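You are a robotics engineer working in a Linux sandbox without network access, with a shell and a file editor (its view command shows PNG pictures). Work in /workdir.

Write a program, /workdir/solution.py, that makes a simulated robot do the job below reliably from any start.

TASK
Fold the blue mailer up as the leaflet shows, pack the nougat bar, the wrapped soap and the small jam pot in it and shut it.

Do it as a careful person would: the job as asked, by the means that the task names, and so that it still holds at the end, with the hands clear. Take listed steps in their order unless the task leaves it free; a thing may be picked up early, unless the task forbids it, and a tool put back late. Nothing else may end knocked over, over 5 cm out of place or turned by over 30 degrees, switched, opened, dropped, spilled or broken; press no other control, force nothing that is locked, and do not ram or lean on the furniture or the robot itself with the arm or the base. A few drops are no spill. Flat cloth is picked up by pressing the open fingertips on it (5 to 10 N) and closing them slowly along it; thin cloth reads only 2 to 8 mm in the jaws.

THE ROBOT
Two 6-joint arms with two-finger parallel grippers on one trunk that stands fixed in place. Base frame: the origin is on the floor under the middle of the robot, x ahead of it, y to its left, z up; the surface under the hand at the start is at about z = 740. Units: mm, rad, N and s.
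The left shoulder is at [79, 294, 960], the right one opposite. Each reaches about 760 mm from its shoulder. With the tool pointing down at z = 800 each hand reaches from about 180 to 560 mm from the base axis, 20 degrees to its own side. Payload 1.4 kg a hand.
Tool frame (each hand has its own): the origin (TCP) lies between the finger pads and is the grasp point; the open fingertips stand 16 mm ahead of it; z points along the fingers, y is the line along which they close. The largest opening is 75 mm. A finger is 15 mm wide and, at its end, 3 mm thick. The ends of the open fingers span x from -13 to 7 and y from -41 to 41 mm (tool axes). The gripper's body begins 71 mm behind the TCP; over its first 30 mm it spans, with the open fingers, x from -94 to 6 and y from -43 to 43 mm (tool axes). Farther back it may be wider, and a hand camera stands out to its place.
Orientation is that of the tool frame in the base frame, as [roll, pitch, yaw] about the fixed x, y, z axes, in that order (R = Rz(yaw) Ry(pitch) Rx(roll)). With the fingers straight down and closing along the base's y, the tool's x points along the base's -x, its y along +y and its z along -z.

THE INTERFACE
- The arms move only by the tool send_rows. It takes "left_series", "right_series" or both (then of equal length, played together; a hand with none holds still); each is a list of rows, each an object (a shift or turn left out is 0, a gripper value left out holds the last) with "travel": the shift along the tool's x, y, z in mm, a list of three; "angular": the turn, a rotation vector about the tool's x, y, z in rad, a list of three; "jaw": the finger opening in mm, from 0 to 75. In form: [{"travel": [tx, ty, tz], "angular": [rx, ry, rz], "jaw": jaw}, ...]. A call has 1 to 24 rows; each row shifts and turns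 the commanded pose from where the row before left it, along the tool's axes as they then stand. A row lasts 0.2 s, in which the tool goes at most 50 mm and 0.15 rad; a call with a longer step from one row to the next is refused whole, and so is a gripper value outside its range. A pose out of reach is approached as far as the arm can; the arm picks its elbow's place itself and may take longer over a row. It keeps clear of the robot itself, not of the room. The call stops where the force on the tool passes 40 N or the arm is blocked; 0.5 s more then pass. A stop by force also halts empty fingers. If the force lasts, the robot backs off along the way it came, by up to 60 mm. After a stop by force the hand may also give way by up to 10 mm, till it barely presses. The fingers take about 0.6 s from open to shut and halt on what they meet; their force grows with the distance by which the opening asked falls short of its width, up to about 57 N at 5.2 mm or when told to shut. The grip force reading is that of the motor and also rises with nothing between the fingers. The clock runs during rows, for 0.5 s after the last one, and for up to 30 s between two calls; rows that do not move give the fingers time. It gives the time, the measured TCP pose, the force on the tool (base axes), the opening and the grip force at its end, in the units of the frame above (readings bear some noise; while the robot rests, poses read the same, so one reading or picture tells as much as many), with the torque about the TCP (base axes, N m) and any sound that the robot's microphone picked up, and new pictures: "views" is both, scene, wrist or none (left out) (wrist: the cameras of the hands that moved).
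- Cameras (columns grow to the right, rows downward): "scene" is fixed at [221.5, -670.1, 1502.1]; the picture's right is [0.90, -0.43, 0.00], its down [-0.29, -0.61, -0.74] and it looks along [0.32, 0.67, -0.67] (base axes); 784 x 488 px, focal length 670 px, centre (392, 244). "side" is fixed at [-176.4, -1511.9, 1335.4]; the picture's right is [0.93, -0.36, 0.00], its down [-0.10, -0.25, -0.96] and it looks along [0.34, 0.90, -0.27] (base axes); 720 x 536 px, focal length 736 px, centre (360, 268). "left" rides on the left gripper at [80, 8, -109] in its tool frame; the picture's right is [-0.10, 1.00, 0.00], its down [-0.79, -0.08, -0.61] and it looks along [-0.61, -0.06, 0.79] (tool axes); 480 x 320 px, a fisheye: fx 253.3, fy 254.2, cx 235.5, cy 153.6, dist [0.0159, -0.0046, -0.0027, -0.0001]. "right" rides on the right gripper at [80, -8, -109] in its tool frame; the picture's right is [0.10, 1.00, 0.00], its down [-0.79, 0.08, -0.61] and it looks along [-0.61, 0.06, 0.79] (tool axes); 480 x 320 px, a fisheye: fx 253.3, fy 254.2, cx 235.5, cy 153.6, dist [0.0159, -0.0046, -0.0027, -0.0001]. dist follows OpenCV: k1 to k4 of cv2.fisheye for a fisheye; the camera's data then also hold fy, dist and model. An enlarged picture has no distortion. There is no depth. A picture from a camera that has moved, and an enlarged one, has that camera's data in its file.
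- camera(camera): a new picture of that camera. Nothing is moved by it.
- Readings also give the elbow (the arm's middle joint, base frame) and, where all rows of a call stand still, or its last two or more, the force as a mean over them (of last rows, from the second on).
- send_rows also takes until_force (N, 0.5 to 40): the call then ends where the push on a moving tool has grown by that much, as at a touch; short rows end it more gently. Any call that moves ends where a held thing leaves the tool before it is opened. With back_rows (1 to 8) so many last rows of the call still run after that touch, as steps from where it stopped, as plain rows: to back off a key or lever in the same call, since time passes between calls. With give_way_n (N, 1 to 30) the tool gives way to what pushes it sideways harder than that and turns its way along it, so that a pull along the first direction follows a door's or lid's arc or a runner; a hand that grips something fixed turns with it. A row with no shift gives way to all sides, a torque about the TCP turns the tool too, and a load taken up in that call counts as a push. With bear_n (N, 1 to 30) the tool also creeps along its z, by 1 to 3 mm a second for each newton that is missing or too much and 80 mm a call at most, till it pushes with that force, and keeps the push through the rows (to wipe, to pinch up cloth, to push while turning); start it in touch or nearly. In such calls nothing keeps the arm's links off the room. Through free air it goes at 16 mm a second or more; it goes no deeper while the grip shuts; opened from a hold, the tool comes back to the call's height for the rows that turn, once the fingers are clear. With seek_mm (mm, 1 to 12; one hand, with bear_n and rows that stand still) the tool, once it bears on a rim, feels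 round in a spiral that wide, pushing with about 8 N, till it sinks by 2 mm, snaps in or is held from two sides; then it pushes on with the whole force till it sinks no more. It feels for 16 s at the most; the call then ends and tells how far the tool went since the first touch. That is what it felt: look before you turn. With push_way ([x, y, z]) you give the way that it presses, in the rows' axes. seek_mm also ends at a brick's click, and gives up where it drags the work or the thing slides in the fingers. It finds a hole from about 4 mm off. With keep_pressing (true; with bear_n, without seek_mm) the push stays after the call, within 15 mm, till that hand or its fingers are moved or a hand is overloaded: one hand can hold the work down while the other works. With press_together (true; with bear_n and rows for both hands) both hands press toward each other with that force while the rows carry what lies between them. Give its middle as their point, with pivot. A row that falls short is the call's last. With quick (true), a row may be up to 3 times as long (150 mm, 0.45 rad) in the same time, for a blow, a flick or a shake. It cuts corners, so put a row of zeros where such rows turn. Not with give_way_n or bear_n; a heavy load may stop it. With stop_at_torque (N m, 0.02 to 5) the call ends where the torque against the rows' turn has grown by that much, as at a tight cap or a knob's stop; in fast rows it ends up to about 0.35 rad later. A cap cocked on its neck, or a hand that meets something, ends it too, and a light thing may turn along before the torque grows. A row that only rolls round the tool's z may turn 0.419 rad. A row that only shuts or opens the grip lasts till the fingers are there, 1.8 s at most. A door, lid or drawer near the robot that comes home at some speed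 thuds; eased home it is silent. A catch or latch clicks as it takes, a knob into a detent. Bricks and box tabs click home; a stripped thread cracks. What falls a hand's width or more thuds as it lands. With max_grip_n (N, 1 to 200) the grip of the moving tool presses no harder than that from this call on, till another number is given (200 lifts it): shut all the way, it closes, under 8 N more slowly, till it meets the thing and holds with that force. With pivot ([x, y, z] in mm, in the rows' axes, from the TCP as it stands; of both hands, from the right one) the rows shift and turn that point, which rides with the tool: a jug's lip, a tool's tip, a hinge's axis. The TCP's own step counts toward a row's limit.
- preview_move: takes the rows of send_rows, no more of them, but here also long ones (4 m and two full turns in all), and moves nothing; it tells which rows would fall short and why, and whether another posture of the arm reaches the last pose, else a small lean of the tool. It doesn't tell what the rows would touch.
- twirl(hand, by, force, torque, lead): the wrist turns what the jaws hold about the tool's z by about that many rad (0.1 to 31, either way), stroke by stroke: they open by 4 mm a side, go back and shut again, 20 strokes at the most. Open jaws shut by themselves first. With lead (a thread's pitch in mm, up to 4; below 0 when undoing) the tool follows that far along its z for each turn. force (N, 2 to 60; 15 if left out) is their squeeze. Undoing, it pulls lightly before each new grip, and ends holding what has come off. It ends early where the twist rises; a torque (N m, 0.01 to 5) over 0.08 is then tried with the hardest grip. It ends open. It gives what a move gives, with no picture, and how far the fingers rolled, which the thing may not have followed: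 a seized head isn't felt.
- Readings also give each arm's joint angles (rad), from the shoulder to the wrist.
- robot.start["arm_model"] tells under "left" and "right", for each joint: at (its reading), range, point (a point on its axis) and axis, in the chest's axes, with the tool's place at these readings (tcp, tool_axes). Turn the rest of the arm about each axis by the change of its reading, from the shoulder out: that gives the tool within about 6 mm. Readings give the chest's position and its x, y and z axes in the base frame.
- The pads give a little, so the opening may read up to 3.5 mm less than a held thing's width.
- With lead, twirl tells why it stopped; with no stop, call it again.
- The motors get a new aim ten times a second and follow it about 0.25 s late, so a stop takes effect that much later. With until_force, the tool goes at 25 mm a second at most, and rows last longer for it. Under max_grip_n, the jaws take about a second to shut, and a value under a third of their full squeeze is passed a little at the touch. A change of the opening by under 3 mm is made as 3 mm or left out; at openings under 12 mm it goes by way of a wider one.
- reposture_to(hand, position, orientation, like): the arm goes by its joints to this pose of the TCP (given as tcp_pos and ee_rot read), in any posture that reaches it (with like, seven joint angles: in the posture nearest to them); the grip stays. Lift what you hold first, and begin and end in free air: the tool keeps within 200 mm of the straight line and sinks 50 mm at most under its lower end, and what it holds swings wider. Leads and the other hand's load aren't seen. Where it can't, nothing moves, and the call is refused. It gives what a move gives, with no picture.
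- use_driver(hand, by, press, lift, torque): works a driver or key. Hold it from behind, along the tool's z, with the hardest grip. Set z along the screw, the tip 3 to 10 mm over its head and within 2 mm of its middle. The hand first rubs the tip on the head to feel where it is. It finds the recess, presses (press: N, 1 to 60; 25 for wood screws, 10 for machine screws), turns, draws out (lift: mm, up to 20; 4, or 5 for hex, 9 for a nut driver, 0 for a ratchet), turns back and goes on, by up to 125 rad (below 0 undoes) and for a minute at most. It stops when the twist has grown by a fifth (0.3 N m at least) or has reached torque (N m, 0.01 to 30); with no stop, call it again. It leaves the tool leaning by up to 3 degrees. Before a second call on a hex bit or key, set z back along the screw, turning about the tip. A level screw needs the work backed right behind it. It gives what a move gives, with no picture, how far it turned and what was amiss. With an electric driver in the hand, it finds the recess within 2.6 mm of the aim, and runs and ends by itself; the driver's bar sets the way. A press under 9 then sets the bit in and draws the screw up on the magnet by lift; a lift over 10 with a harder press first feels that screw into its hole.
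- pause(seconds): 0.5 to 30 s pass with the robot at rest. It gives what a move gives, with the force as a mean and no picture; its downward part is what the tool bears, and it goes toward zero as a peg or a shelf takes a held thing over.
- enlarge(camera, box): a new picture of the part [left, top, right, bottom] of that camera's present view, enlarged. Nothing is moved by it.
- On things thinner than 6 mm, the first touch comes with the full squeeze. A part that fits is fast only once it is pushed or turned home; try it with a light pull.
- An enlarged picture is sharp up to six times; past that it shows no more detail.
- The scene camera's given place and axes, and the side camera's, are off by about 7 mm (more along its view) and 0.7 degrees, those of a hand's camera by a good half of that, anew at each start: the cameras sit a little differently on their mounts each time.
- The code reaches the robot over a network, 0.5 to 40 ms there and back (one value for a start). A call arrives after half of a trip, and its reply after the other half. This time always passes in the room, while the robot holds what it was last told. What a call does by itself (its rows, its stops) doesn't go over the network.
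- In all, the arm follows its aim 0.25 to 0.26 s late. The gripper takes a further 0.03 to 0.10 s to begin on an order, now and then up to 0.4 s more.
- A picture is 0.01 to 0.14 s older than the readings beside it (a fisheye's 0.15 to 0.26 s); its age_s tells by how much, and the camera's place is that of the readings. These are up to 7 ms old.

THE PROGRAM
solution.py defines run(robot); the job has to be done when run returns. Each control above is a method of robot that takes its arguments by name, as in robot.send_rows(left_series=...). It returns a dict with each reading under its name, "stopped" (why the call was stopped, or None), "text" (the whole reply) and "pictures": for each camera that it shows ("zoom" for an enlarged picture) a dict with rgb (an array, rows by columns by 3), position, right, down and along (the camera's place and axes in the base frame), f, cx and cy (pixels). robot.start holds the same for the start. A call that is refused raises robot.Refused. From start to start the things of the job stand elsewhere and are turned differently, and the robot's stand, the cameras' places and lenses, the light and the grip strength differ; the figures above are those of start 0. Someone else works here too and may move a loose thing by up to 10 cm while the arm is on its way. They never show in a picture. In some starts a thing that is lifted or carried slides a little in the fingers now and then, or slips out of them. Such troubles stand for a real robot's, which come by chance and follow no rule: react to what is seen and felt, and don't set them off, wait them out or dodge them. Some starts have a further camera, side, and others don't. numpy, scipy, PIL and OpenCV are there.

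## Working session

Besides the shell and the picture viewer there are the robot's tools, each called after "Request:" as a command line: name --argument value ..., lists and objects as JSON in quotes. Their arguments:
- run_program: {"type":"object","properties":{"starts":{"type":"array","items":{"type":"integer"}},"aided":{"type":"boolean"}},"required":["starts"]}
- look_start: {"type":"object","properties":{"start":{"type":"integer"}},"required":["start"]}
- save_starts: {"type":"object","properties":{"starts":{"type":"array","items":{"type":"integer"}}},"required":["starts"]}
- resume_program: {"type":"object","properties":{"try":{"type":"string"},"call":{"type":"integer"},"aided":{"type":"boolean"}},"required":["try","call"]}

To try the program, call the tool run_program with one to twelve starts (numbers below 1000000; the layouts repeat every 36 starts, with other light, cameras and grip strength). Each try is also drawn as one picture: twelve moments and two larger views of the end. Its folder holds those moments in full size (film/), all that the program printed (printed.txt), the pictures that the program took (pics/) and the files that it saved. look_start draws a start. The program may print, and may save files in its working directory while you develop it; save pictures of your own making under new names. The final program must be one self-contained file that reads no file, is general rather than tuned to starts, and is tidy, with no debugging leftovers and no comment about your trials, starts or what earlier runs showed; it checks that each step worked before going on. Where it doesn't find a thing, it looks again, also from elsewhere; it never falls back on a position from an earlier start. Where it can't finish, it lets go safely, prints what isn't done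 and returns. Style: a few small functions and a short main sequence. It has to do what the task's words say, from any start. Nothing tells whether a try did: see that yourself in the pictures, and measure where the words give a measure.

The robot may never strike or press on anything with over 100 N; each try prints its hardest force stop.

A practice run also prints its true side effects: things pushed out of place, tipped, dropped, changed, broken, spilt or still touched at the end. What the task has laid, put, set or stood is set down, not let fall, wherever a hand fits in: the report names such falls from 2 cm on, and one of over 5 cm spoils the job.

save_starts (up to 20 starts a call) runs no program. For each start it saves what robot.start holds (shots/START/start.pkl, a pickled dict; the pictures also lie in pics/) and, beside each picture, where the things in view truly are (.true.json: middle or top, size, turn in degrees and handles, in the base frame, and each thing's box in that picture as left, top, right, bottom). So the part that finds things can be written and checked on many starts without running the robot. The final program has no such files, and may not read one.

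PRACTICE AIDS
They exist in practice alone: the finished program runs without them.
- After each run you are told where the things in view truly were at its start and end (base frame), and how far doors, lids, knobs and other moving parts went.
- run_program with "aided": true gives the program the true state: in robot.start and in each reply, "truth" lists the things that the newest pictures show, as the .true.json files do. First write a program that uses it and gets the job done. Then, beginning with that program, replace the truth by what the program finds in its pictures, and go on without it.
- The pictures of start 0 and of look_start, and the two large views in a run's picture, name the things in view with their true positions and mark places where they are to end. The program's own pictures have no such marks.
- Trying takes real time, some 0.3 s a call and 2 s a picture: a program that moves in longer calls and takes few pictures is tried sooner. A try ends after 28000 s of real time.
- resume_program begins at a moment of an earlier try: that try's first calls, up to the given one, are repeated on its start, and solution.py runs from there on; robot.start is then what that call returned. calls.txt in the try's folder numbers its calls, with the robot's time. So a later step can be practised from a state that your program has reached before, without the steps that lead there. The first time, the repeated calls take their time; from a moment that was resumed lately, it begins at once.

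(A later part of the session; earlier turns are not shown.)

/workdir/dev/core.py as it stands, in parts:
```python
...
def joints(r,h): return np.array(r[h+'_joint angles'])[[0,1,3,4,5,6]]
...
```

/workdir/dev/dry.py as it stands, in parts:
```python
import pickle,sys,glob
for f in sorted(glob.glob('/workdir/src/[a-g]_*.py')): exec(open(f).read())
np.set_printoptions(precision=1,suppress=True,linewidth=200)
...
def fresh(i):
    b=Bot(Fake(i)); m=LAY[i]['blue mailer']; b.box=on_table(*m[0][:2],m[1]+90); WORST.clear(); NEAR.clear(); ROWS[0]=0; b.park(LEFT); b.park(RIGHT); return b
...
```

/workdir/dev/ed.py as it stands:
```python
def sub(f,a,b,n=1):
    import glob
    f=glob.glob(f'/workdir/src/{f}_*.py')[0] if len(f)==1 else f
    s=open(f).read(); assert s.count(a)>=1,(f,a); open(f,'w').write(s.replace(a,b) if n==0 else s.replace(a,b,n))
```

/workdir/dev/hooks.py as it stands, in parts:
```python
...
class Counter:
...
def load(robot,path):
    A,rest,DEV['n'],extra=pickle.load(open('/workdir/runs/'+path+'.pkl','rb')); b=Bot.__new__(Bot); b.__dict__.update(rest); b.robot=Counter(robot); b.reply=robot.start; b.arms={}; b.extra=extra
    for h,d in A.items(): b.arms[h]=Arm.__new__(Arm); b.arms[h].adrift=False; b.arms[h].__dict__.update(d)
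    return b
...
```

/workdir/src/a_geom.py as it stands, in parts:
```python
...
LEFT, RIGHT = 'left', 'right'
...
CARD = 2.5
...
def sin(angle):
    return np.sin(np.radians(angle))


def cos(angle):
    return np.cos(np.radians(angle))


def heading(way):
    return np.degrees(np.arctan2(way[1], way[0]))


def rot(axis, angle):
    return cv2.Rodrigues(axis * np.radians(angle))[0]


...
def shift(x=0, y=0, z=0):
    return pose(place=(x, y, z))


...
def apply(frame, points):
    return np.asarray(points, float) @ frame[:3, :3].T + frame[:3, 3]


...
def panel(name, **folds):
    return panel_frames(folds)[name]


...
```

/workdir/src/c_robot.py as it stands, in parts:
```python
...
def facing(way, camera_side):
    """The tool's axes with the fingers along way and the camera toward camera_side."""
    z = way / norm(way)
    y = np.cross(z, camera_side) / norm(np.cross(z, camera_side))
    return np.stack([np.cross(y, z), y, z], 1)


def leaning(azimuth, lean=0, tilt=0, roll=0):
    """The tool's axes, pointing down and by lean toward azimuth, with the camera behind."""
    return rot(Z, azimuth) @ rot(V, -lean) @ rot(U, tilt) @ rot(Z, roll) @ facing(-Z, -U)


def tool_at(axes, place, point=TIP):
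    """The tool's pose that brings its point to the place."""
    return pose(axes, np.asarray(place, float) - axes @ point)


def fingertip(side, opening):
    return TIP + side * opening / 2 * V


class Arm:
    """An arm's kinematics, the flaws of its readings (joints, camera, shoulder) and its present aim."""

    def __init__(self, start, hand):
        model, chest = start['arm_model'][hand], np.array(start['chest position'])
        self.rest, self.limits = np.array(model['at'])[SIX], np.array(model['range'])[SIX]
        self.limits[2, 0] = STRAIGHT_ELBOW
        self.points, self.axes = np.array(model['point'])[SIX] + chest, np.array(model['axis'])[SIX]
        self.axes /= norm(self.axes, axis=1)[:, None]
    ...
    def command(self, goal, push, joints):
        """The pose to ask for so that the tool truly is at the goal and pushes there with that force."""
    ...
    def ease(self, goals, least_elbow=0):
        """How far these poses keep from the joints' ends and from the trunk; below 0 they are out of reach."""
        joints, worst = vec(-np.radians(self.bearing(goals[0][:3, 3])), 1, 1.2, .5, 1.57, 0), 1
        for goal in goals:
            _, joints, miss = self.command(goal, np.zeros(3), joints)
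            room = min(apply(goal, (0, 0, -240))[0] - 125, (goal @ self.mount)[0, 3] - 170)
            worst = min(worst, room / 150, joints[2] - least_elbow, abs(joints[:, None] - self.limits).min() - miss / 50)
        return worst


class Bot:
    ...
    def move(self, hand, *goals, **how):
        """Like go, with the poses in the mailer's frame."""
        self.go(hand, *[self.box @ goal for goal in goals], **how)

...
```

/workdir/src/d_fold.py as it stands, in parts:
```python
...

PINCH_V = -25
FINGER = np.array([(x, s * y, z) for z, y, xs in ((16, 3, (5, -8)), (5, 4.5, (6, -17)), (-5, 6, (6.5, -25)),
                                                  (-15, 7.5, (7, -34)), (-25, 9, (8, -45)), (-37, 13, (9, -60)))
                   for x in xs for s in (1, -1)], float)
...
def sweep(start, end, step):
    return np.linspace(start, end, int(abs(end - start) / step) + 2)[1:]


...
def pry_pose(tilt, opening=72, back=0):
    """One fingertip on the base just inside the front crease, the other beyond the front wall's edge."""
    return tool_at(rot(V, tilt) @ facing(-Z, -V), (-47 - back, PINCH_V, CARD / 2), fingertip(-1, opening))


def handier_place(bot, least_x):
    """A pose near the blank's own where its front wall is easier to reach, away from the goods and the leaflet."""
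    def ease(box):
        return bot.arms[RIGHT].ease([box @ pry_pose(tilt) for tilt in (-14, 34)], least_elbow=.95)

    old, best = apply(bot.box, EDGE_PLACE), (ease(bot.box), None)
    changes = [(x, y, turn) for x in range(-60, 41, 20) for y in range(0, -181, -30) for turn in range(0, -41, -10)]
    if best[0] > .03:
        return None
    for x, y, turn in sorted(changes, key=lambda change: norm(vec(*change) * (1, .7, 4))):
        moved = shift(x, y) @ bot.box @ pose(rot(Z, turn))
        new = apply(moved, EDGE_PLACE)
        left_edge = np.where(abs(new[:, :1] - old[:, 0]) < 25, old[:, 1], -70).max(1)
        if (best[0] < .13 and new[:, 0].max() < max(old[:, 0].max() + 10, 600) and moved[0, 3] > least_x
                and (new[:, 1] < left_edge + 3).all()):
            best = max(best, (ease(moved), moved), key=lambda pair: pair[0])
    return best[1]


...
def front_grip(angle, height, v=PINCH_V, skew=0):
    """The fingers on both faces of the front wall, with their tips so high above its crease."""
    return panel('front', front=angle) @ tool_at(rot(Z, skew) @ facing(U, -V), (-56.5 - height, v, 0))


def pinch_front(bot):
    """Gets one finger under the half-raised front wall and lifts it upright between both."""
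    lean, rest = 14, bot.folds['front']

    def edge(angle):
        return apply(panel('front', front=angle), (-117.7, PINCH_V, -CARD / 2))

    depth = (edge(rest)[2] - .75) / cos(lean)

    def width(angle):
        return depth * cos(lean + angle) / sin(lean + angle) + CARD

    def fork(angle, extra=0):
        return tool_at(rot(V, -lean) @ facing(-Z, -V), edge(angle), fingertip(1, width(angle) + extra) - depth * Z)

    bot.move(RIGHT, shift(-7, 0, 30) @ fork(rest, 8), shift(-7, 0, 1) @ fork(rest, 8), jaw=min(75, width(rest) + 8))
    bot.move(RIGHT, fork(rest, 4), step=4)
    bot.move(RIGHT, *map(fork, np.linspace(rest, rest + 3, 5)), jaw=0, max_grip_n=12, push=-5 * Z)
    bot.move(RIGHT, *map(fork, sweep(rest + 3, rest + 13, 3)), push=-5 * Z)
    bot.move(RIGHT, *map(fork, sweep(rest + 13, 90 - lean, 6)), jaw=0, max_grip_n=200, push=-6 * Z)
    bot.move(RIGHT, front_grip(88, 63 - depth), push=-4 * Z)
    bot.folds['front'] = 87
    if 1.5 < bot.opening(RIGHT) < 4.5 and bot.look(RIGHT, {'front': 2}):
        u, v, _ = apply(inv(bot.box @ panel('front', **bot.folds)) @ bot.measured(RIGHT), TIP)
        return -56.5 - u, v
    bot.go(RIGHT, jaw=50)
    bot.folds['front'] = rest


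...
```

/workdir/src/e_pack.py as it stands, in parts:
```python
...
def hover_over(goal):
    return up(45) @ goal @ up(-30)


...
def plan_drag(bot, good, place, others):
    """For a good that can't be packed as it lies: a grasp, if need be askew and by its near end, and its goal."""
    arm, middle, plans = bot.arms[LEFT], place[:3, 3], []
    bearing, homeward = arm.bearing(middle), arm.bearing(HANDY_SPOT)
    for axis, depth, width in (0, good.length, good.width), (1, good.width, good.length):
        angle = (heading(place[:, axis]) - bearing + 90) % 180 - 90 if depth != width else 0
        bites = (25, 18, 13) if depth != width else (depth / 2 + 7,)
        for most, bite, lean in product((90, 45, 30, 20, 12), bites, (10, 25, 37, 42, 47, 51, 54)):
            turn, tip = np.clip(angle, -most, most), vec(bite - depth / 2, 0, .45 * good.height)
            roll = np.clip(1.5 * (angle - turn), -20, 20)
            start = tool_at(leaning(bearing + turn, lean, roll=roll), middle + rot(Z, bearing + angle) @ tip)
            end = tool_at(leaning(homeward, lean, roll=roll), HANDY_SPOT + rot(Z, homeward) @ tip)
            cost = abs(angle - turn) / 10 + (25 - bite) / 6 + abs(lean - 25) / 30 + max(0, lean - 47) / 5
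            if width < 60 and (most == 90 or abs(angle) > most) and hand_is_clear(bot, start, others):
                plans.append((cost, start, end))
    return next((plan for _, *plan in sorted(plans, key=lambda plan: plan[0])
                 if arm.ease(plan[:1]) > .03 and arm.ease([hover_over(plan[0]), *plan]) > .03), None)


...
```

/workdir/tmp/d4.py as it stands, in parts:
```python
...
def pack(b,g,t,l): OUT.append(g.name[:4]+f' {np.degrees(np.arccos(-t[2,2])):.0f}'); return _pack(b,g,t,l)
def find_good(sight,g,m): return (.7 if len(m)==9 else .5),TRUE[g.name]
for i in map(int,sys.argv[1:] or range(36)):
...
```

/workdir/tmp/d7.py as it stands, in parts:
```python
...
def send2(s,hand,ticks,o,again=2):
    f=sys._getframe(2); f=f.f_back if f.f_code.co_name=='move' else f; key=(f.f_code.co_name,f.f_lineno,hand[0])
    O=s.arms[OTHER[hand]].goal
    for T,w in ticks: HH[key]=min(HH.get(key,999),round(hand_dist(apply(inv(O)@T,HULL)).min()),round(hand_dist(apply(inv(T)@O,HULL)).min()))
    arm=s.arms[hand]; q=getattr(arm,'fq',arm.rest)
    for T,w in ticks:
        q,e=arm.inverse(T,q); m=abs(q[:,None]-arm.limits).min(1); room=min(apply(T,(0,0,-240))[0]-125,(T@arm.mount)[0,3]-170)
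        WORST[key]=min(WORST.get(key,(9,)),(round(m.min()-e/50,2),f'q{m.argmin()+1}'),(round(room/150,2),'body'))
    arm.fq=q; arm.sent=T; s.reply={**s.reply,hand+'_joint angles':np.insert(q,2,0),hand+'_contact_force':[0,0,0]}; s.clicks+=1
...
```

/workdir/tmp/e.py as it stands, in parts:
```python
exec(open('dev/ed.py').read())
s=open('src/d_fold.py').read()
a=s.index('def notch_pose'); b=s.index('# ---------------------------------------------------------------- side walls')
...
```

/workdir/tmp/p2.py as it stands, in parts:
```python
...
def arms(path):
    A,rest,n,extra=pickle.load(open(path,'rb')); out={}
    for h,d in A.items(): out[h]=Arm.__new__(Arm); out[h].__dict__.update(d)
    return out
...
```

```bash
cd /workdir; tail -1 runs/083_start153/log.txt | cut -c1-500; python3 - <<'E'
import pickle,re,collections
out=pickle.load(open('/workdir/runs/083_start153/pv.pkl','rb'))
print(collections.Counter(re.sub(r'[\d.]+','#',o[4])[:230] for o in out).most_common(6))
last=None
for x,y,az,lean,t,e in out:
    if (x,y)!=last: print(f'\n{x},{y}',end=' '); last=(x,y)
    if lean==-15: print(f'|{az}:',end='')
    c='B' if 'body' in t else 'S' if 'short' in t else '.'
    print(c if e>.03 else c.lower() if c!='.' else ',',end='')
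E
```

```text
{'stopped': 'None', 'text': "left hand would fall short: row 1, 2 (row 1: the arm would meet the robot's body; short by 55.0 mm a", 'left hand would fall short': "row 1, 2 (row 1: the arm would meet the robot's body; short by 55.0 mm and 0.349 rad; no clear postu", 'truth': "[{'name': 'blue mailer', 'centre': [318.0, -105.0, 741.0], 'size': [186.0, 113.0, 3.0], 'yaw': -128.", 'pictures': '{}'}
[('every row is in reach', 100), ("left hand would fall short: row #, # (row #: the arm would meet the robot's body; short by # mm and # rad; no clear posture reaches the last pose from here)", 67), ("left hand would fall short: row #, # (row #: the arm would meet the robot's body; short by # mm and # rad; no clear posture reaches the last pose from here; it does with the tool turned by [#, #, #] rad about the base axes)", 31), ("left hand would fall short: row # (row #: the arm would meet the robot's body; short by # mm and # rad; no clear posture reaches the last pose from here; it does with the tool turned by [-#, #, -#] rad about the base axes)", 26), ("left hand would fall short: row #, # (row #: the arm would meet the robot's body; short by # mm and # rad; no clear posture reaches the last pose from here; it does with the tool turned by [-#, #, #] rad about the base axes)", 21), ("left hand would fall short: row # (row #: the arm would meet the robot's body; short by # mm and # rad; no clear posture reaches the last pose from here; it does with the tool turned by [-#, #, #] rad about the base axes)", 17)]

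170,120 |-90:BBBBB|-60:bbbbb|-30:bbbbb|0:,bbbb|30:bbbbb
170,220 |-90:BBBBb|-60:bbbbb|-30:bbbbb|0:,bbbb|30:bbbbb
200,60 |-90:BBBBB|-60:Bbbbb|-30:,bbbb|0:,,bbb|30:,bbbb
200,140 |-90:BBBBB|-60:Bbbbb|-30:,bbbb|0:,,bbb|30:,bbbb
200,220 |-90:BBBBB|-60:Bbbbb|-30:,bbbb|0:,,bbb|30:,bbbb
200,300 |-90:BBBBb|-60:Bbbbb|-30:,bbbb|0:,bbbb|30:,bbbb
230,60 |-90:.....|-60:..Bbb|-30:.,bbb|0:.,bbb|30:.,bbb
230,140 |-90:.....|-60:..Bbb|-30:.,bbb|0:.,bbb|30:.,bbb
230,220 |-90:.....|-60:..Bbb|-30:.,bbb|0:.,bbb|30:.,bbb
230,300 |-90:....,|-60:..Bbb|-30:.,bbb|0:.bbbb|30:.,bbb
260,100 |-90:.....|-60:.....|-30:..bbb|0:..bbb|30:..bbb
260,220 |-90:.....|-60:.....|-30:..bbb|0:..bbb|30:..bbb
```

```bash
cd /workdir; for d in runs/07[68]_* runs/08[01]_*; do grep -A1 "out of reach" $d/log.txt | grep -v "^--" | sed -E 's/.*TEXT ([0-9]+) (.).*\(row [0-9]+: (.{0,25}).*short by ([0-9.]+) mm and ([0-9.]+).*/[\2 \3 \4 \5]/; s/^[0-9]+ . [0-9]+ ([a-z_<>]+) .*/\1/' | tr '\n' ' ' | sed "s|^|${d:5} |; s|$|\n|"; done | cut -c1-260; cat > tmp/b3.py <<'E'
exec(open('/workdir/dev/dry.py').read())
out=pickle.load(open('runs/083_start153/pv.pkl','rb')); arm=fresh(9).arms[LEFT]
for lim in 178,182,186:
  for top in 866,872,880:
    fp=[];fn=0
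    for x,y,az,lean,t,e in out:
        g=tool_at(leaning(az,lean),(x,y,748)); P=np.vstack([apply(G,[(80,0,-109),(0,43,-85),(0,-43,-85),(0,43,0),(0,-43,0)]) for G in(g,hover_over(g))])
        ok=np.maximum(P[:,0]-lim,np.minimum(P[:,2]-top,P[:,0]-125)).min()>0
        if ok and 'body' in t: fp.append((x,y,az,lean))
        fn+=(not ok and 'body' not in t)
    print(lim,top,fn,fp)
E
python3 tmp/b3.py
```

```text
076_start82 [l joint 4 at its end (1 is  8.0 0.0] [l joint 4 at its end (1 is  7.0 0.0] [l joint 4 at its end (1 is  6.0 0.0] let_go [l joint 4 at its end (1 is  20.0 0.017] [l joint 4 at its end (1 is  12.0 0.0] [l joint 4 at its end (1 is  9.0 0.017] let_go 
078_start111 [r the arm would meet the ro 3.0 0.017] [r the arm would meet the ro 15.0 0.07] [r the arm would meet the ro 14.0 0.07] pry_front [r the arm would meet the ro 14.0 0.07] pry_front [r the arm would meet the ro 4.0 0.017] [r the arm would meet the r
078_start115 [l joint 4 at its end (1 is  16.0 0.0] [l joint 4 at its end (1 is  18.0 0.0] [l joint 4 at its end (1 is  20.0 0.0] let_go [r joint 4 at its end (1 is  23.0 0.0] [r joint 4 at its end (1 is  25.0 0.0] [r joint 4 at its end (1 is  24.0 0.0] let_go
078_start117 [r joint 3 at its end (1 is  5.0 0.035] [r joint 3 at its end (1 is  44.0 0.052] [r joint 3 at its end (1 is  42.0 0.052] lay_down 
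078_start121 [r joint 3 at its end (1 is  11.0 0.07] [r joint 3 at its end (1 is  23.0 0.035] [r joint 3 at its end (1 is  23.0 0.035] lay_down [r joint 3 at its end (1 is  43.0 0.035] lay_down 
078_start126 [r the arm would meet the ro 9.0 0.105] pinch_front 
078_start129 [r joint 3 at its end (1 is  6.0 0.052] [r joint 3 at its end (1 is  9.0 0.017] lay_down 
080_start144 [r the arm would meet the ro 4.0 0.087] [r the arm would meet the ro 3.0 0.087] [r the arm would meet the ro 3.0 0.087] survey_blank 
080_start146 [r the arm would meet the ro 13.0 0.0] pinch_front 
080_start147 [r the arm would meet the ro 4.0 0.017] [r the arm would meet the ro 14.0 0.07] [r the arm would meet the ro 13.0 0.07] pry_front [r the arm would meet the ro 14.0 0.07] [r the arm would meet the ro 10.0 0.052] [r the arm would meet the ro 14.0 0.
081_start149 [l joint 4 at its end (1 is  18.0 0.0] [l joint 4 at its end (1 is  21.0 0.035] [l joint 4 at its end (1 is  20.0 0.035] let_go [r joint 4 at its end (1 is  21.0 0.0] [r joint 4 at its end (1 is  23.0 0.035] [r joint 4 at its end (1 is  23.0 0.035
081_start153 [l the arm would meet the ro 5.0 0.0] [l the arm would meet the ro 26.0 0.0] [l the arm would meet the ro 26.0 0.0] drag [l the arm would meet the ro 24.0 0.0]    TEXT 278 stopped in row 2 (left hand): the force on the tool passed its limit at 65 
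081_start158 [r the arm would meet the ro 4.0 0.087] [r the arm would meet the ro 6.0 0.14] [r the arm would meet the ro 5.0 0.14] survey_blank 
178 866 5 [(230, 60, -60, 10), (230, 140, -60, 10), (230, 220, -60, 10), (230, 300, -60, 10), (230, 300, 0, 0)]
178 872 5 [(230, 60, -60, 10), (230, 140, -60, 10), (230, 220, -60, 10), (230, 300, -60, 10), (230, 300, 0, 0)]
178 880 16 [(230, 60, -60, 10), (230, 140, -60, 10), (230, 220, -60, 10), (230, 300, -60, 10)]
182 866 13 [(230, 300, 0, 0)]
182 872 13 [(230, 300, 0, 0)]
182 880 26 []
186 866 13 [(230, 300, 0, 0)]
186 872 13 [(230, 300, 0, 0)]
186 880 26 []
```

```bash
cd /workdir; python3 - <<'E'
exec(open('dev/ed.py').read())
sub('c','''            _, joints, miss = self.command(goal, np.zeros(3), joints)
            room = min(apply(goal, (0, 0, -240))[0] - 125, (goal @ self.mount)[0, 3] - 170)
            worst = min(worst, room / 150, joints[2] - least_elbow, abs(joints[:, None] - self.limits).min() - miss / 50)
''','''            asked, joints, miss = self.command(goal, np.zeros(3), joints)
            worst = min(worst, trunk_room(asked) / 150, joints[2] - least_elbow,
                        abs(joints[:, None] - self.limits).min() - miss / 50)
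''')
sub('c','''class Arm:''','''def trunk_room(tool):
    """How far the camera, the gripper's sides and the wrist keep from the trunk, whose lower part juts out."""
    x, _, z = apply(tool, [(80, 0, -109), (0, 43, -85), (0, -43, -85), (0, 43, 0), (0, -43, 0), (0, 0, -240)]).T
    return np.maximum(x - 183, np.minimum(z - 880, x - 125)).min()


class Arm:''')
sub('d','''def handier_place(bot, least_x):''','''def fork(rest, angle, extra=0):
    """One finger under the edge of the front wall, which rested at rest and is now at angle; gives the opening too."""
    def edge(angle):
        return apply(panel('front', front=angle), (-117.7, PINCH_V, -CARD / 2))

    depth = (edge(rest)[2] - .75) / cos(FORK_LEAN)
    width = depth * cos(FORK_LEAN + angle) / sin(FORK_LEAN + angle) + CARD + extra
    return tool_at(rot(V, -FORK_LEAN) @ facing(-Z, -V), edge(angle), fingertip(1, width) - depth * Z), width, depth


def handier_place(bot, least_x):''')
sub('d','''box @ pry_pose(tilt) for tilt in (-14, 34)], least_elbow=.95)''','''box @ goal for goal in goals], least_elbow=.95)''')
sub('d','''    old, best = apply(bot.box''','''    goals = pry_pose(-14), pry_pose(34), shift(-7) @ fork(20, 20, 8)[0]
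    old, best = apply(bot.box''')
sub('d','PINCH_V = -25\n','PINCH_V = -25\nFORK_LEAN = 14\n')
s=open('src/d_fold.py').read()
a=s.index("    lean, rest = 14, bot.folds['front']"); b=s.index("    bot.move(RIGHT, front_grip(88, 63 - depth)")
s=s[:a]+'''    def lift(angles, **how):
        bot.move(RIGHT, *[fork(rest, angle)[0] for angle in angles], **how)

    rest = bot.folds['front']
    start, width, depth = fork(rest, rest, 8)
    bot.move(RIGHT, shift(-7, 0, 30) @ start, shift(-7, 0, 1) @ start, jaw=min(75, width))
    bot.move(RIGHT, fork(rest, rest, 4)[0], step=4)
    lift(np.linspace(rest, rest + 3, 5), jaw=0, max_grip_n=12, push=-5 * Z)
    lift(sweep(rest + 3, rest + 13, 3), push=-5 * Z)
    lift(sweep(rest + 13, 90 - FORK_LEAN, 6), jaw=0, max_grip_n=200, push=-6 * Z)
'''+s[b:]
open('src/d_fold.py','w').write(s)
sub('e','(10, 25, 37, 42, 47, 51, 54)','(-15, -5, 10, 25, 37, 42, 47, 51, 54)')
sub('dev/dry.py',"room=min(apply(T,(0,0,-240))[0]-125,(T@arm.mount)[0,3]-170)","room=trunk_room(T)")
sub('tmp/d7.py',"room=min(apply(T,(0,0,-240))[0]-125,(T@arm.mount)[0,3]-170)","room=trunk_room(T)")
sub('tmp/d4.py',"def find_good(","see_again=lambda b,g,p:TRUE[g.name]\ndef find_good(")
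E
cat tmp/s2.py; python3 tmp/s2.py; grep -h "LOOK.*hover_at_front" runs/08[01]_*/log.txt | grep -oE "f=[0-9.]+" | cut -c3- | awk '$1>15{printf "%d ",$1}'
```

```text
exec(open('/workdir/dev/dry.py').read())
import time
for i in range(36):
    b=fresh(i); b0=b.box; t=time.time(); p=handier_place(b,b.box[0,3]-75)
    if p is None: continue
    def clr(B):
        P=apply(B,EDGE_PLACE)[:,:2]; out=[]
        for g,n in zip(GOODS,('nougat bar','wrapped soap','small jam pot')):
            F=pose(rot(Z,LAY[i][n][1]),(*LAY[i][n][0][:2],0)); Q=abs(apply(inv(F),np.c_[P,0*P[:,0]])[:,:2])-(g.length/2,g.width/2); out.append(norm(np.maximum(Q,0),axis=1).min())
        return round(min(out))
    slide_blank(b,p); g=apply(inv(p)@b.arms[RIGHT].goal,TIP); refind_blank(b)
    print(i,b0[:2,3].round(0),round(heading(b0[:,0])),'->',(p-b0)[:2,3].round(0),round(heading(p[:,0])-heading(b0[:,0])),'ease',round(b.arms[RIGHT].ease([p@pry_pose(t) for t in(-14,34)]),2),'clr',[clr(blend(b0,p,k)) for k in(0,.3,.6,1)],'spot',g.round(0),bad(.1),round(time.time()-t))
0 [ 346. -114.] -19 -> [  40. -120.] -30 ease 0.33 clr [74, 122, 156, 219] spot [ -0. -40.  51.] [] 1
2 [ 333. -110.] 1 -> [  20. -180.] -40 ease 0.11 clr [49, 100, 148, 232] spot [  0. -40.  51.] [] 2
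3 [ 326. -225.] 9 -> [  20. -180.] -40 ease 0.09 clr [61, 115, 169, 262] spot [  -0. -125.   51.] [] 3
9 [ 318. -105.] -38 -> [  40. -120.] -30 ease 0.23 clr [46, 106, 160, 221] spot [  0. -40.  51.] [] 2
14 [340. -13.] 5 -> [  20. -180.] -40 ease 0.16 clr [27, 32, 81, 161] spot [  0. -40.  51.] [] 1
19 [ 381. -303.] 19 -> [0. 0.] -10 ease 0.29 clr [66, 68, 59, 46] spot [  -0. -190.   51.] [] 1
21 [ 482. -168.] 31 -> [-40. -30.] -10 ease 0.14 clr [30, 40, 45, 51] spot [   0. -190.   51.] [] 1
23 [476. -27.] -33 -> [-40. -60.] 0 ease 0.3 clr [0, 20, 41, 70] spot [   0. -190.   51.] [] 1
24 [ 468. -321.] 19 -> [-20.   0.] -10 ease 0.17 clr [89, 85, 82, 78] spot [  -0. -190.   51.] [] 1
27 [ 424. -146.] 50 -> [-40. -60.] -20 ease 0.19 clr [5, 29, 54, 89] spot [  -0. -190.   51.] [] 2
29 [ 480. -230.] 7 -> [-40. -60.] 0 ease 0.19 clr [17, 34, 50, 72] spot [   0. -190.   51.] [] 1
31 [ 470. -162.] 25 -> [-20. -60.] 0 ease 0.14 clr [49, 65, 82, 106] spot [   0. -190.   51.] [] 1
32 [ 352. -162.] -12 -> [ 20. -90.] -20 ease 0.25 clr [74, 103, 141, 192] spot [   0. -125.   51.] [] 1
20 22 16 21 21 16 22 22 21 16 22 19 16 19 22 19 18 15 23 18 20 20 15 23 20 20 23 19 17 
```

```bash
cd /workdir; grep -B3 -A6 "out of reach" runs/080_start146/log.txt | cut -c1-150; cat > tmp/s3.py <<'E'
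exec(open('/workdir/dev/dry.py').read())
for i in 0,1,2,3,9,14,18,32,33,34:
    b=fresh(i); a=b.arms[RIGHT]
    st=fork(20,20,8)[0]
    print(i,b.box[:2,3].round(0),round(heading(b.box[:,0])),[round(trunk_room(b.box@g)) for g in (pry_pose(-14),pry_pose(34),pry_pose(32,56,8),shift(-7)@st,st,fork(20,50)[0],fork(20,76)[0],front_grip(88,42))],[round(a.ease([b.box@g],.95),2) for g in(pry_pose(-14),pry_pose(34),st)])
E
python3 tmp/s3.py; mkdir -p tmp/o; sed 's|/workdir/src/|/workdir/old/src078/|' dev/dry.py | sed 's/room=trunk_room(T)/room=99/' > tmp/o/dry.py; sed 's|dev/dry.py|tmp/o/dry.py|' tmp/s2.py > tmp/o/s2.py; python3 tmp/o/s2.py | cut -c1-60
```

```text
85 r 106 pry_front to -78,-25,19 e -4,1,1 F -3,2,25 w 73.6 g0 | fw=22 [338,-110,1] y1 t0
86 r 108 hover_at_front to -83,-25,45 e 1,0,1 F 3,2,-2 w 71.7 g0 | fw=22 [340,-110,1] y2 t0
  LOOK 3 r hover_at_front n=104/171 d [-0. -0.  1.  5.  0.  0.] box 349,-112,1.1 f=22.3(21.7) | 340,-110,1] y2 t0
   TEXT 89 right hand out of reach, approached as far as the arm can: row 3 (row 3: the arm would meet the robot's body; short by 13.0 mm and 0.0 rad)
90 r 111 pinch_front to -96,-25,7 e -0,0,0 F 1,-1,3 w 40.7 g0 | fw=21 [340,-110,1] y2 t0
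91 r 112 pinch_front to -91,-25,5 e -1,-1,-0 F -1,-1,1 w 40.7 g0 | fw=21 [340,-110,1] y2 t0
92 r 114 pinch_front to -93,-25,7 e -1,-1,-2 F -0,2,4 w 30.2 g9 | fw=22 [340,-110,1] y1 t0
93 r 116 pinch_front to -91,-25,16 e -2,-1,-2 F -0,4,2 w 22.7 g10 | fw=31 [340,-110,0] y1 t0
94 r 118 pinch_front to -66,-25,38 e -2,-2,-3 F 0,4,0 w 2.9 g22 | fw=74 [340,-111,1] y2 t0
95 r 118 pinch_front to -58,-25,41 e -0,-2,-2 F -3,-2,2 w 2.8 g22 | fw=84 [342,-111,3] y1 t1
0 [ 346. -114.] -19 [14, 56, 53, 0, 6, 10, 29, 56] [np.float64(0.1), np.float64(0.38), np.float64(0.05)]
1 [ 357. -116.] 0 [26, 70, 67, 10, 17, 22, 41, 70] [np.float64(0.18), np.float64(0.35), np.float64(0.12)]
2 [ 333. -110.] 1 [2, 47, 44, -13, -6, -2, 18, 46] [np.float64(0.02), np.float64(0.31), np.float64(-0.04)]
3 [ 326. -225.] 9 [1, 45, 42, -15, -8, -3, 16, 44] [np.float64(0.01), np.float64(0.3), np.float64(-0.04)]
9 [ 318. -105.] -38 [-19, 37, 35, -12, -12, -1, 14, 28] [np.float64(-0.12), np.float64(0.25), np.float64(-0.07)]
14 [340. -13.] 5 [12, 56, 53, -4, 3, 8, 27, 55] [np.float64(0.08), np.float64(0.22), np.float64(0.03)]
18 [ 336. -187.] 20 [23, 65, 62, 8, 15, 19, 37, 64] [np.float64(0.16), np.float64(0.43), np.float64(0.11)]
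32 [ 352. -162.] -12 [19, 62, 59, 3, 10, 14, 34, 61] [np.float64(0.13), np.float64(0.41), np.float64(0.07)]
33 [ 352. -233.] -22 [22, 63, 60, 7, 14, 18, 36, 62] [np.float64(0.15), np.float64(0.42), np.float64(0.1)]
34 [ 350. -266.] 13 [29, 72, 69, 13, 20, 25, 44, 71] [np.float64(0.18), np.float64(0.45), np.float64(0.14)]
9 [ 318. -105.] -38 -> [20.  0.] 0 ease 0.13 clr [46, 46, 47
19 [ 381. -303.] 19 -> [0. 0.] -10 ease 0.29 clr [66, 68, 59
21 [ 482. -168.] 31 -> [-40. -30.] -10 ease 0.14 clr [30, 40
23 [476. -27.] -33 -> [-40. -60.] 0 ease 0.3 clr [0, 20, 41,
24 [ 468. -321.] 19 -> [-20.   0.] -10 ease 0.17 clr [89, 85
27 [ 424. -146.] 50 -> [-40. -60.] -20 ease 0.19 clr [5, 29,
29 [ 480. -230.] 7 -> [-40. -60.] 0 ease 0.19 clr [17, 34, 5
31 [ 470. -162.] 25 -> [-20. -60.] 0 ease 0.14 clr [49, 65, 
```

```bash
cd /workdir; sed -n '/SAVED take_front_wall/,/SAVED crease/p' runs/080_start147/log.txt | sed -E 's/right hand out of reach, approached as far as the arm can//; s/the force on the tool passed its limit//; s/\(the readings.*//' | cut -c1-125 | head -48; python3 tmp/pry.py 080 081 2>&1 | tail -30
```

```text
SAVED take_front_wall at call 64
65 r 76 hover_at_front to -83,-25,45 e -0,-0,1 F -0,-1,2 w 72.0 g0 |  [326,-225,0] y9 t0
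  LOOK 1 r hover_at_front n=121/184 d [-0. -0. -0.  1.  0. -0.] box 324,-224,8.9 f=1.2(0.0) | 326,-225,0] y9 t0
68 r 78 pry_front to -83,-25,4 e -0,-0,0 F -1,-0,2 w 72.0 g0 |  [326,-225,0] y9 t0
69 r 79 pry_front to -83,-25,-0 e -3,1,-0 F -1,2,11 w 71.8 g0 |  [326,-225,0] y9 t0
   TEXT 70 : row 2 (row 2: the arm would meet the robot's body; short by 4.0 mm and 0.017 rad)
   TEXT 71 : row 1 (row 1: the arm would meet the robot's body; short by 14.0 mm and 0.07 rad)
   TEXT 72 : row 1 (row 1: the arm would meet the robot's body; short by 13.0 mm and 0.07 rad)
72 r 81 pry_front to -83,-25,-0 e -3,1,-0 F -1,1,12 w 71.8 g0 |  [326,-225,0] y9 t0
   TEXT 73 : row 1 (row 1: the arm would meet the robot's body; short by 14.0 mm and 0.07 rad)
   TEXT 74 : row 1 (row 1: the arm would meet the robot's body; short by 10.0 mm and 0.052 rad)
   TEXT 75 : row 1 (row 1: the arm would meet the robot's body; short by 14.0 mm and 0.07 rad)
75 r 84 pry_front to -82,-25,-0 e -3,0,-1 F -2,1,21 w 65.7 g10 |  [326,-225,0] y9 t0
   TEXT 76 : row 1 (row 1: the arm would meet the robot's body; short by 10.0 mm and 0.087 rad)
   TEXT 77 stopped in row 2 (right hand):  at 56 N 
77 r 85 pry_front to -88,-28,3 e 0,0,0 F -0,4,18 w 63.3 g0 |  [326,-226,1] y9 t0
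78 r 86 take_front_wall to -88,-28,3 e -5,-0,1 F -4,5,23 w 74.5 g0 |  [326,-226,1] y9 t0
79 r 87 take_front_wall to -88,-28,28 e -1,1,-4 F 0,0,-2 w 75.0 g0 |  [326,-226,1] y9 t0
80 r 88 hover_at_front to -83,-25,45 e -1,1,-5 F 1,-1,-3 w 72.0 g0 |  [326,-226,1] y9 t0
  LOOK 2 r hover_at_front n=119/182 d [-0.  0.  1. -0. -0. -0.] box 324,-224,9.2 f=1.3(0.1) | 326,-226,1] y9 t0
84 r 91 pry_front to -83,-25,4 e -0,1,-0 F -1,1,2 w 72.0 g0 |  [326,-226,1] y9 t0
85 r 92 pry_front to -83,-25,-0 e -3,2,-0 F -5,2,19 w 71.6 g0 |  [326,-226,1] y9 t0
   TEXT 86 : row 1 (row 1: the arm would meet the robot's body; short by 3.0 mm and 0.017 rad)
   TEXT 87 : row 1 (row 1: the arm would meet the robot's body; short by 12.0 mm and 0.07 rad)
   TEXT 88 : row 1 (row 1: the arm would meet the robot's body; short by 13.0 mm and 0.07 rad)
88 r 95 pry_front to -83,-25,-0 e -3,2,-0 F -6,3,22 w 71.6 g0 |  [326,-226,0] y9 t0
   TEXT 89 : row 1 (row 1: the arm would meet the robot's body; short by 12.0 mm and 0.07 rad)
   TEXT 90 : row 1 (row 1: the arm would meet the robot's body; short by 10.0 mm and 0.052 rad)
   TEXT 91 : row 1 (row 1: the arm would meet the robot's body; short by 14.0 mm and 0.07 rad)
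91 r 98 pry_front to -82,-25,-0 e -2,1,-1 F -2,4,24 w 66.7 g7 |  [326,-226,0] y9 t0
   TEXT 92 : row 1 (row 1: the arm would meet the robot's body; short by 5.0 mm and 0.035 rad)
   TEXT 93 stopped in row 2 (right hand):  at 49 N 
93 r 99 pry_front to -84,-24,2 e 0,0,0 F -1,5,21 w 66.7 g7 | fw=5 [326,-226,0] y9 t0
94 r 100 take_front_wall to -84,-24,2 e -3,-0,1 F -5,4,25 w 73.9 g0 |  [327,-226,0] y9 t0
95 r 101 take_front_wall to -84,-24,27 e -3,-1,-3 F 0,2,-3 w 74.7 g0 |  [327,-226,1] y9 t0
96 r 102 hover_at_front to -83,-25,45 e -2,-0,-3 F -0,1,2 w 74.7 g0 |  [327,-226,1] y9 t0
  LOOK 3 r hover_at_front n=118/181 d [ 0. -0.  0.  0. -0.  0.] box 324,-224,9.2 f=1.8(0.5) | 327,-226,1] y9 t0
100 r 105 pry_front to -83,-25,4 e -0,-0,0 F -0,1,3 w 74.7 g0 |  [327,-226,1] y9 t0
101 r 106 pry_front to -83,-25,-0 e -2,1,0 F 1,1,2 w 74.5 g0 |  [327,-226,0] y9 t0
   TEXT 102 : row 1 (row 1: the arm would meet the robot's body; short by 3.0 mm and 0.017 rad)
   TEXT 103 : row 1 (row 1: the arm would meet the robot's body; short by 12.0 mm and 0.052 rad)
   TEXT 104 : row 1 (row 1: the arm would meet the robot's body; short by 13.0 mm and 0.052 rad)
104 r 108 pry_front to -83,-25,-0 e -2,1,0 F 1,-0,2 w 74.5 g0 |  [327,-226,0] y9 t0
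   TEXT 105 : row 1 (row 1: the arm would meet the robot's body; short by 12.0 mm and 0.052 rad)
   TEXT 106 stopped in row 1 (right hand):  at 46 N 
106 r 111 pry_front to -86,-25,0 e 0,0,0 F 2,0,5 w 58.3 g5 |  [328,-226,1] y9 t0
107 r 112 take_front_wall to -86,-25,0 e -3,-0,1 F -1,1,-0 w 75.0 g0 |  [329,-226,1] y9 t0
108 r 112 take_front_wall to -86,-25,25 e -4,-0,-1 F 1,0,-2 w 75.0 g0 |  [329,-226,1] y9 t0
080_start112  439,-287,-24.9 f0.0 e-1,1,-1 Fz29 w71.7 -> 0 w70.7 -> 13  | 441,-287,-24.8 f13.4 e-1,2,-0 Fz29 w71.4 -> 13 w67.2 -> 52  | PINCH
080_start115  470,-247,-9.2 f0.0 e-2,-0,-1 Fz28 w71.6 -> 0 w68.9 -> 14  | 473,-247,-9.2 f13.6 e-3,1,-0 Fz28 w71.5 -> 14 w66.8 -> 52  | PINCH
080_start117  slide | 327,-192,-33.0 f0.0 e0,-1,-0 Fz27 w71.7 -> 0 w70.0 -> 39  | 328,-193,-33.1 f13.7 e-0,0,-1 Fz27 w71.2 -> 14 w67.5 -> 47  | 333,-197,-32.6 f16.6 e0,-1,-0 Fz28 w71.6 -> 17 w67.2 -> 52 
080_start121  437,-195,-11.0 f-0.0 e-1,1,-1 Fz29 w71.8 -> 0 w67.7 -> 38  | 438,-195,-10.9 f13.1 e-2,1,-1 Fz29 w74.2 -> 13 w67.1 -> 53  | PINCH
080_start140  343,-162,-12.8 f0.0 e-2,-0,-1 Fz26 w71.8 -> 0 w68.7 -> 6  | 344,-161,-12.6 f5.8 e-2,-0,-0 Fz26 w74.4 -> 6 w67.6 -> 11  | 353,-163,-12.1 f10.6 e-3,0,-1 Fz28 w71.2 -> 10 w66.8 -> 43  | 357,-164,-11.8 f16.8 e-3,0,-1 Fz25 w71.2 -> 18 w57.6 -> 53 
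080_start141  360,-231,-22.1 f0.0 e-1,2,-1 Fz27 w71.8 -> 0 w70.6 -> 39  | 360,-231,-21.9 f14.8 e-2,3,-1 Fz27 w71.4 -> 15 w67.2 -> 53  | PINCH
080_start142  352,-271,12.2 f0.0 e-2,2,-0 Fz29 w71.5 -> 0 w69.7 -> 39  | 353,-271,12.0 f13.9 e-2,1,-1 Fz24 w71.3 -> 14 w65.6 -> 53  | PINCH
080_start143  419,-180,-11.4 f-0.0 e-3,-0,-1 Fz28 w71.7 -> 0 w67.5 -> 7 STOP40 | 419,-180,-11.2 f6.9 e-3,0,-1 Fz26 w71.7 -> 7 w66.1 -> 44  | 420,-181,-11.2 f16.9 e-3,-0,-1 Fz27 w71.4 -> 17 w64.7 -> 52  | PINCH
080_start144  353,-111,-18.8 f0.0 e-2,2,-0 Fz29 w71.8 -> 0 w67.6 -> 38  | 354,-112,-18.9 f13.1 e-0,1,-1 Fz30 w71.4 -> 13 w68.0 -> 49  | PINCH
080_start145  358,-114,-0.4 f0.0 e-2,2,-1 Fz30 w71.7 -> 0 w68.4 -> 6  | 359,-114,-0.3 f6.5 e-1,2,-1 Fz29 w71.5 -> 6 w67.5 -> 17 STOP40 | 361,-114,-0.1 f16.9 e-2,1,-1 Fz27 w74.4 -> 17 w65.1 -> 47 STOP40 | PINCH
080_start146  342,-111,0.8 f0.0 e-0,1,-1 Fz29 w71.8 -> 0 w70.1 -> 40  | 344,-112,0.7 f13.9 e-1,1,-1 Fz25 w71.5 -> 14 w68.0 -> 52  | PINCH
080_start147  324,-224,8.9 f0.0 e-3,1,-0 Fz12 w71.8 -> 0 w65.7 -> 0 STOP56 | 324,-224,9.2 f0.1 e-3,2,-0 Fz22 w71.6 -> 0 w66.7 -> 5 STOP49 | 324,-224,9.2 f0.5 e-2,1,0 Fz2 w74.5 -> 0 w58.3 -> 0 STOP46 | 327,-224,9.4 f1.3 e-4,1,-0 Fz22 w71.6 -> 0 w65.4 -> 7 
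081_start148  439,-287,-25.0 f0.0 e-3,0,-0 Fz28 w71.8 -> 0 w65.5 -> 37  | 439,-287,-25.0 f13.2 e-3,0,-1 Fz28 w71.5 -> 13 w63.7 -> 48  | PINCH
081_start149 
081_start150  slide | 441,-173,-7.6 f0.0 e-2,1,-1 Fz29 w71.7 -> 0 w70.3 -> 40  | 441,-172,-7.7 f15.1 e-2,1,-1 Fz28 w71.3 -> 15 w67.7 -> 53  | PINCH
081_start151  469,-245,-9.2 f0.0 e-4,-0,-0 Fz29 w71.6 -> 0 w66.6 -> 10  | 470,-245,-9.1 f9.7 e-2,1,-1 Fz27 w74.2 -> 10 w68.4 -> 46  | PINCH
081_start152  445,-184,-5.6 f0.0 e-3,-1,-1 Fz28 w71.8 -> 0 w66.9 -> 12  | 446,-184,-5.6 f12.5 e-3,0,-2 Fz28 w71.5 -> 13 w64.3 -> 50  | PINCH
081_start153  slide | 329,-200,-33.5 f0.0 e-1,0,0 Fz29 w71.8 -> 0 w69.9 -> 38  | 329,-200,-33.5 f13.2 e-1,0,0 Fz26 w71.5 -> 13 w64.6 -> 50  | PINCH
081_start154  slide | 451,-324,-37.6 f1.3 e-0,2,-2 Fz28 w71.6 -> 0 w70.4 -> 40  | 451,-325,-37.8 f15.2 e-1,2,-1 Fz29 w71.6 -> 15 w67.6 -> 53  | PINCH
081_start155  432,-173,-10.5 f0.0 e-2,1,-0 Fz29 w71.8 -> 0 w68.6 -> 37  | 433,-173,-10.5 f14.1 e-3,2,-0 Fz28 w74.5 -> 14 w66.7 -> 49  | PINCH
081_start156  378,-133,5.0 f-0.0 e-3,1,-1 Fz27 w71.7 -> 0 w67.7 -> 12  | 386,-131,5.2 f12.0 e-2,1,-1 Fz28 w71.5 -> 12 w67.4 -> 49  | PINCH
081_start157  436,-195,-11.0 f-0.0 e-2,1,-1 Fz29 w71.6 -> 0 w68.4 -> 39  | 437,-194,-10.9 f14.3 e-2,1,-1 Fz29 w71.2 -> 14 w67.0 -> 17 STOP40 | 441,-195,-10.6 f16.3 e-2,1,-2 Fz28 w71.4 -> 17 w63.8 -> 55  | PINCH
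081_start158  339,-13,4.4 f0.0 e1,2,-1 Fz29 w71.6 -> 0 w70.8 -> 14  | 343,-13,4.6 f14.2 e-3,1,-1 Fz29 w71.2 -> 14 w66.4 -> 50  | PINCH
081_start179  418,-180,-11.4 f-0.0 e-2,-0,-1 Fz28 w71.7 -> 0 w67.8 -> 13  | 421,-180,-11.3 f12.9 e-3,1,-1 Fz29 w71.4 -> 13 w64.8 -> 48  | PINCH
```

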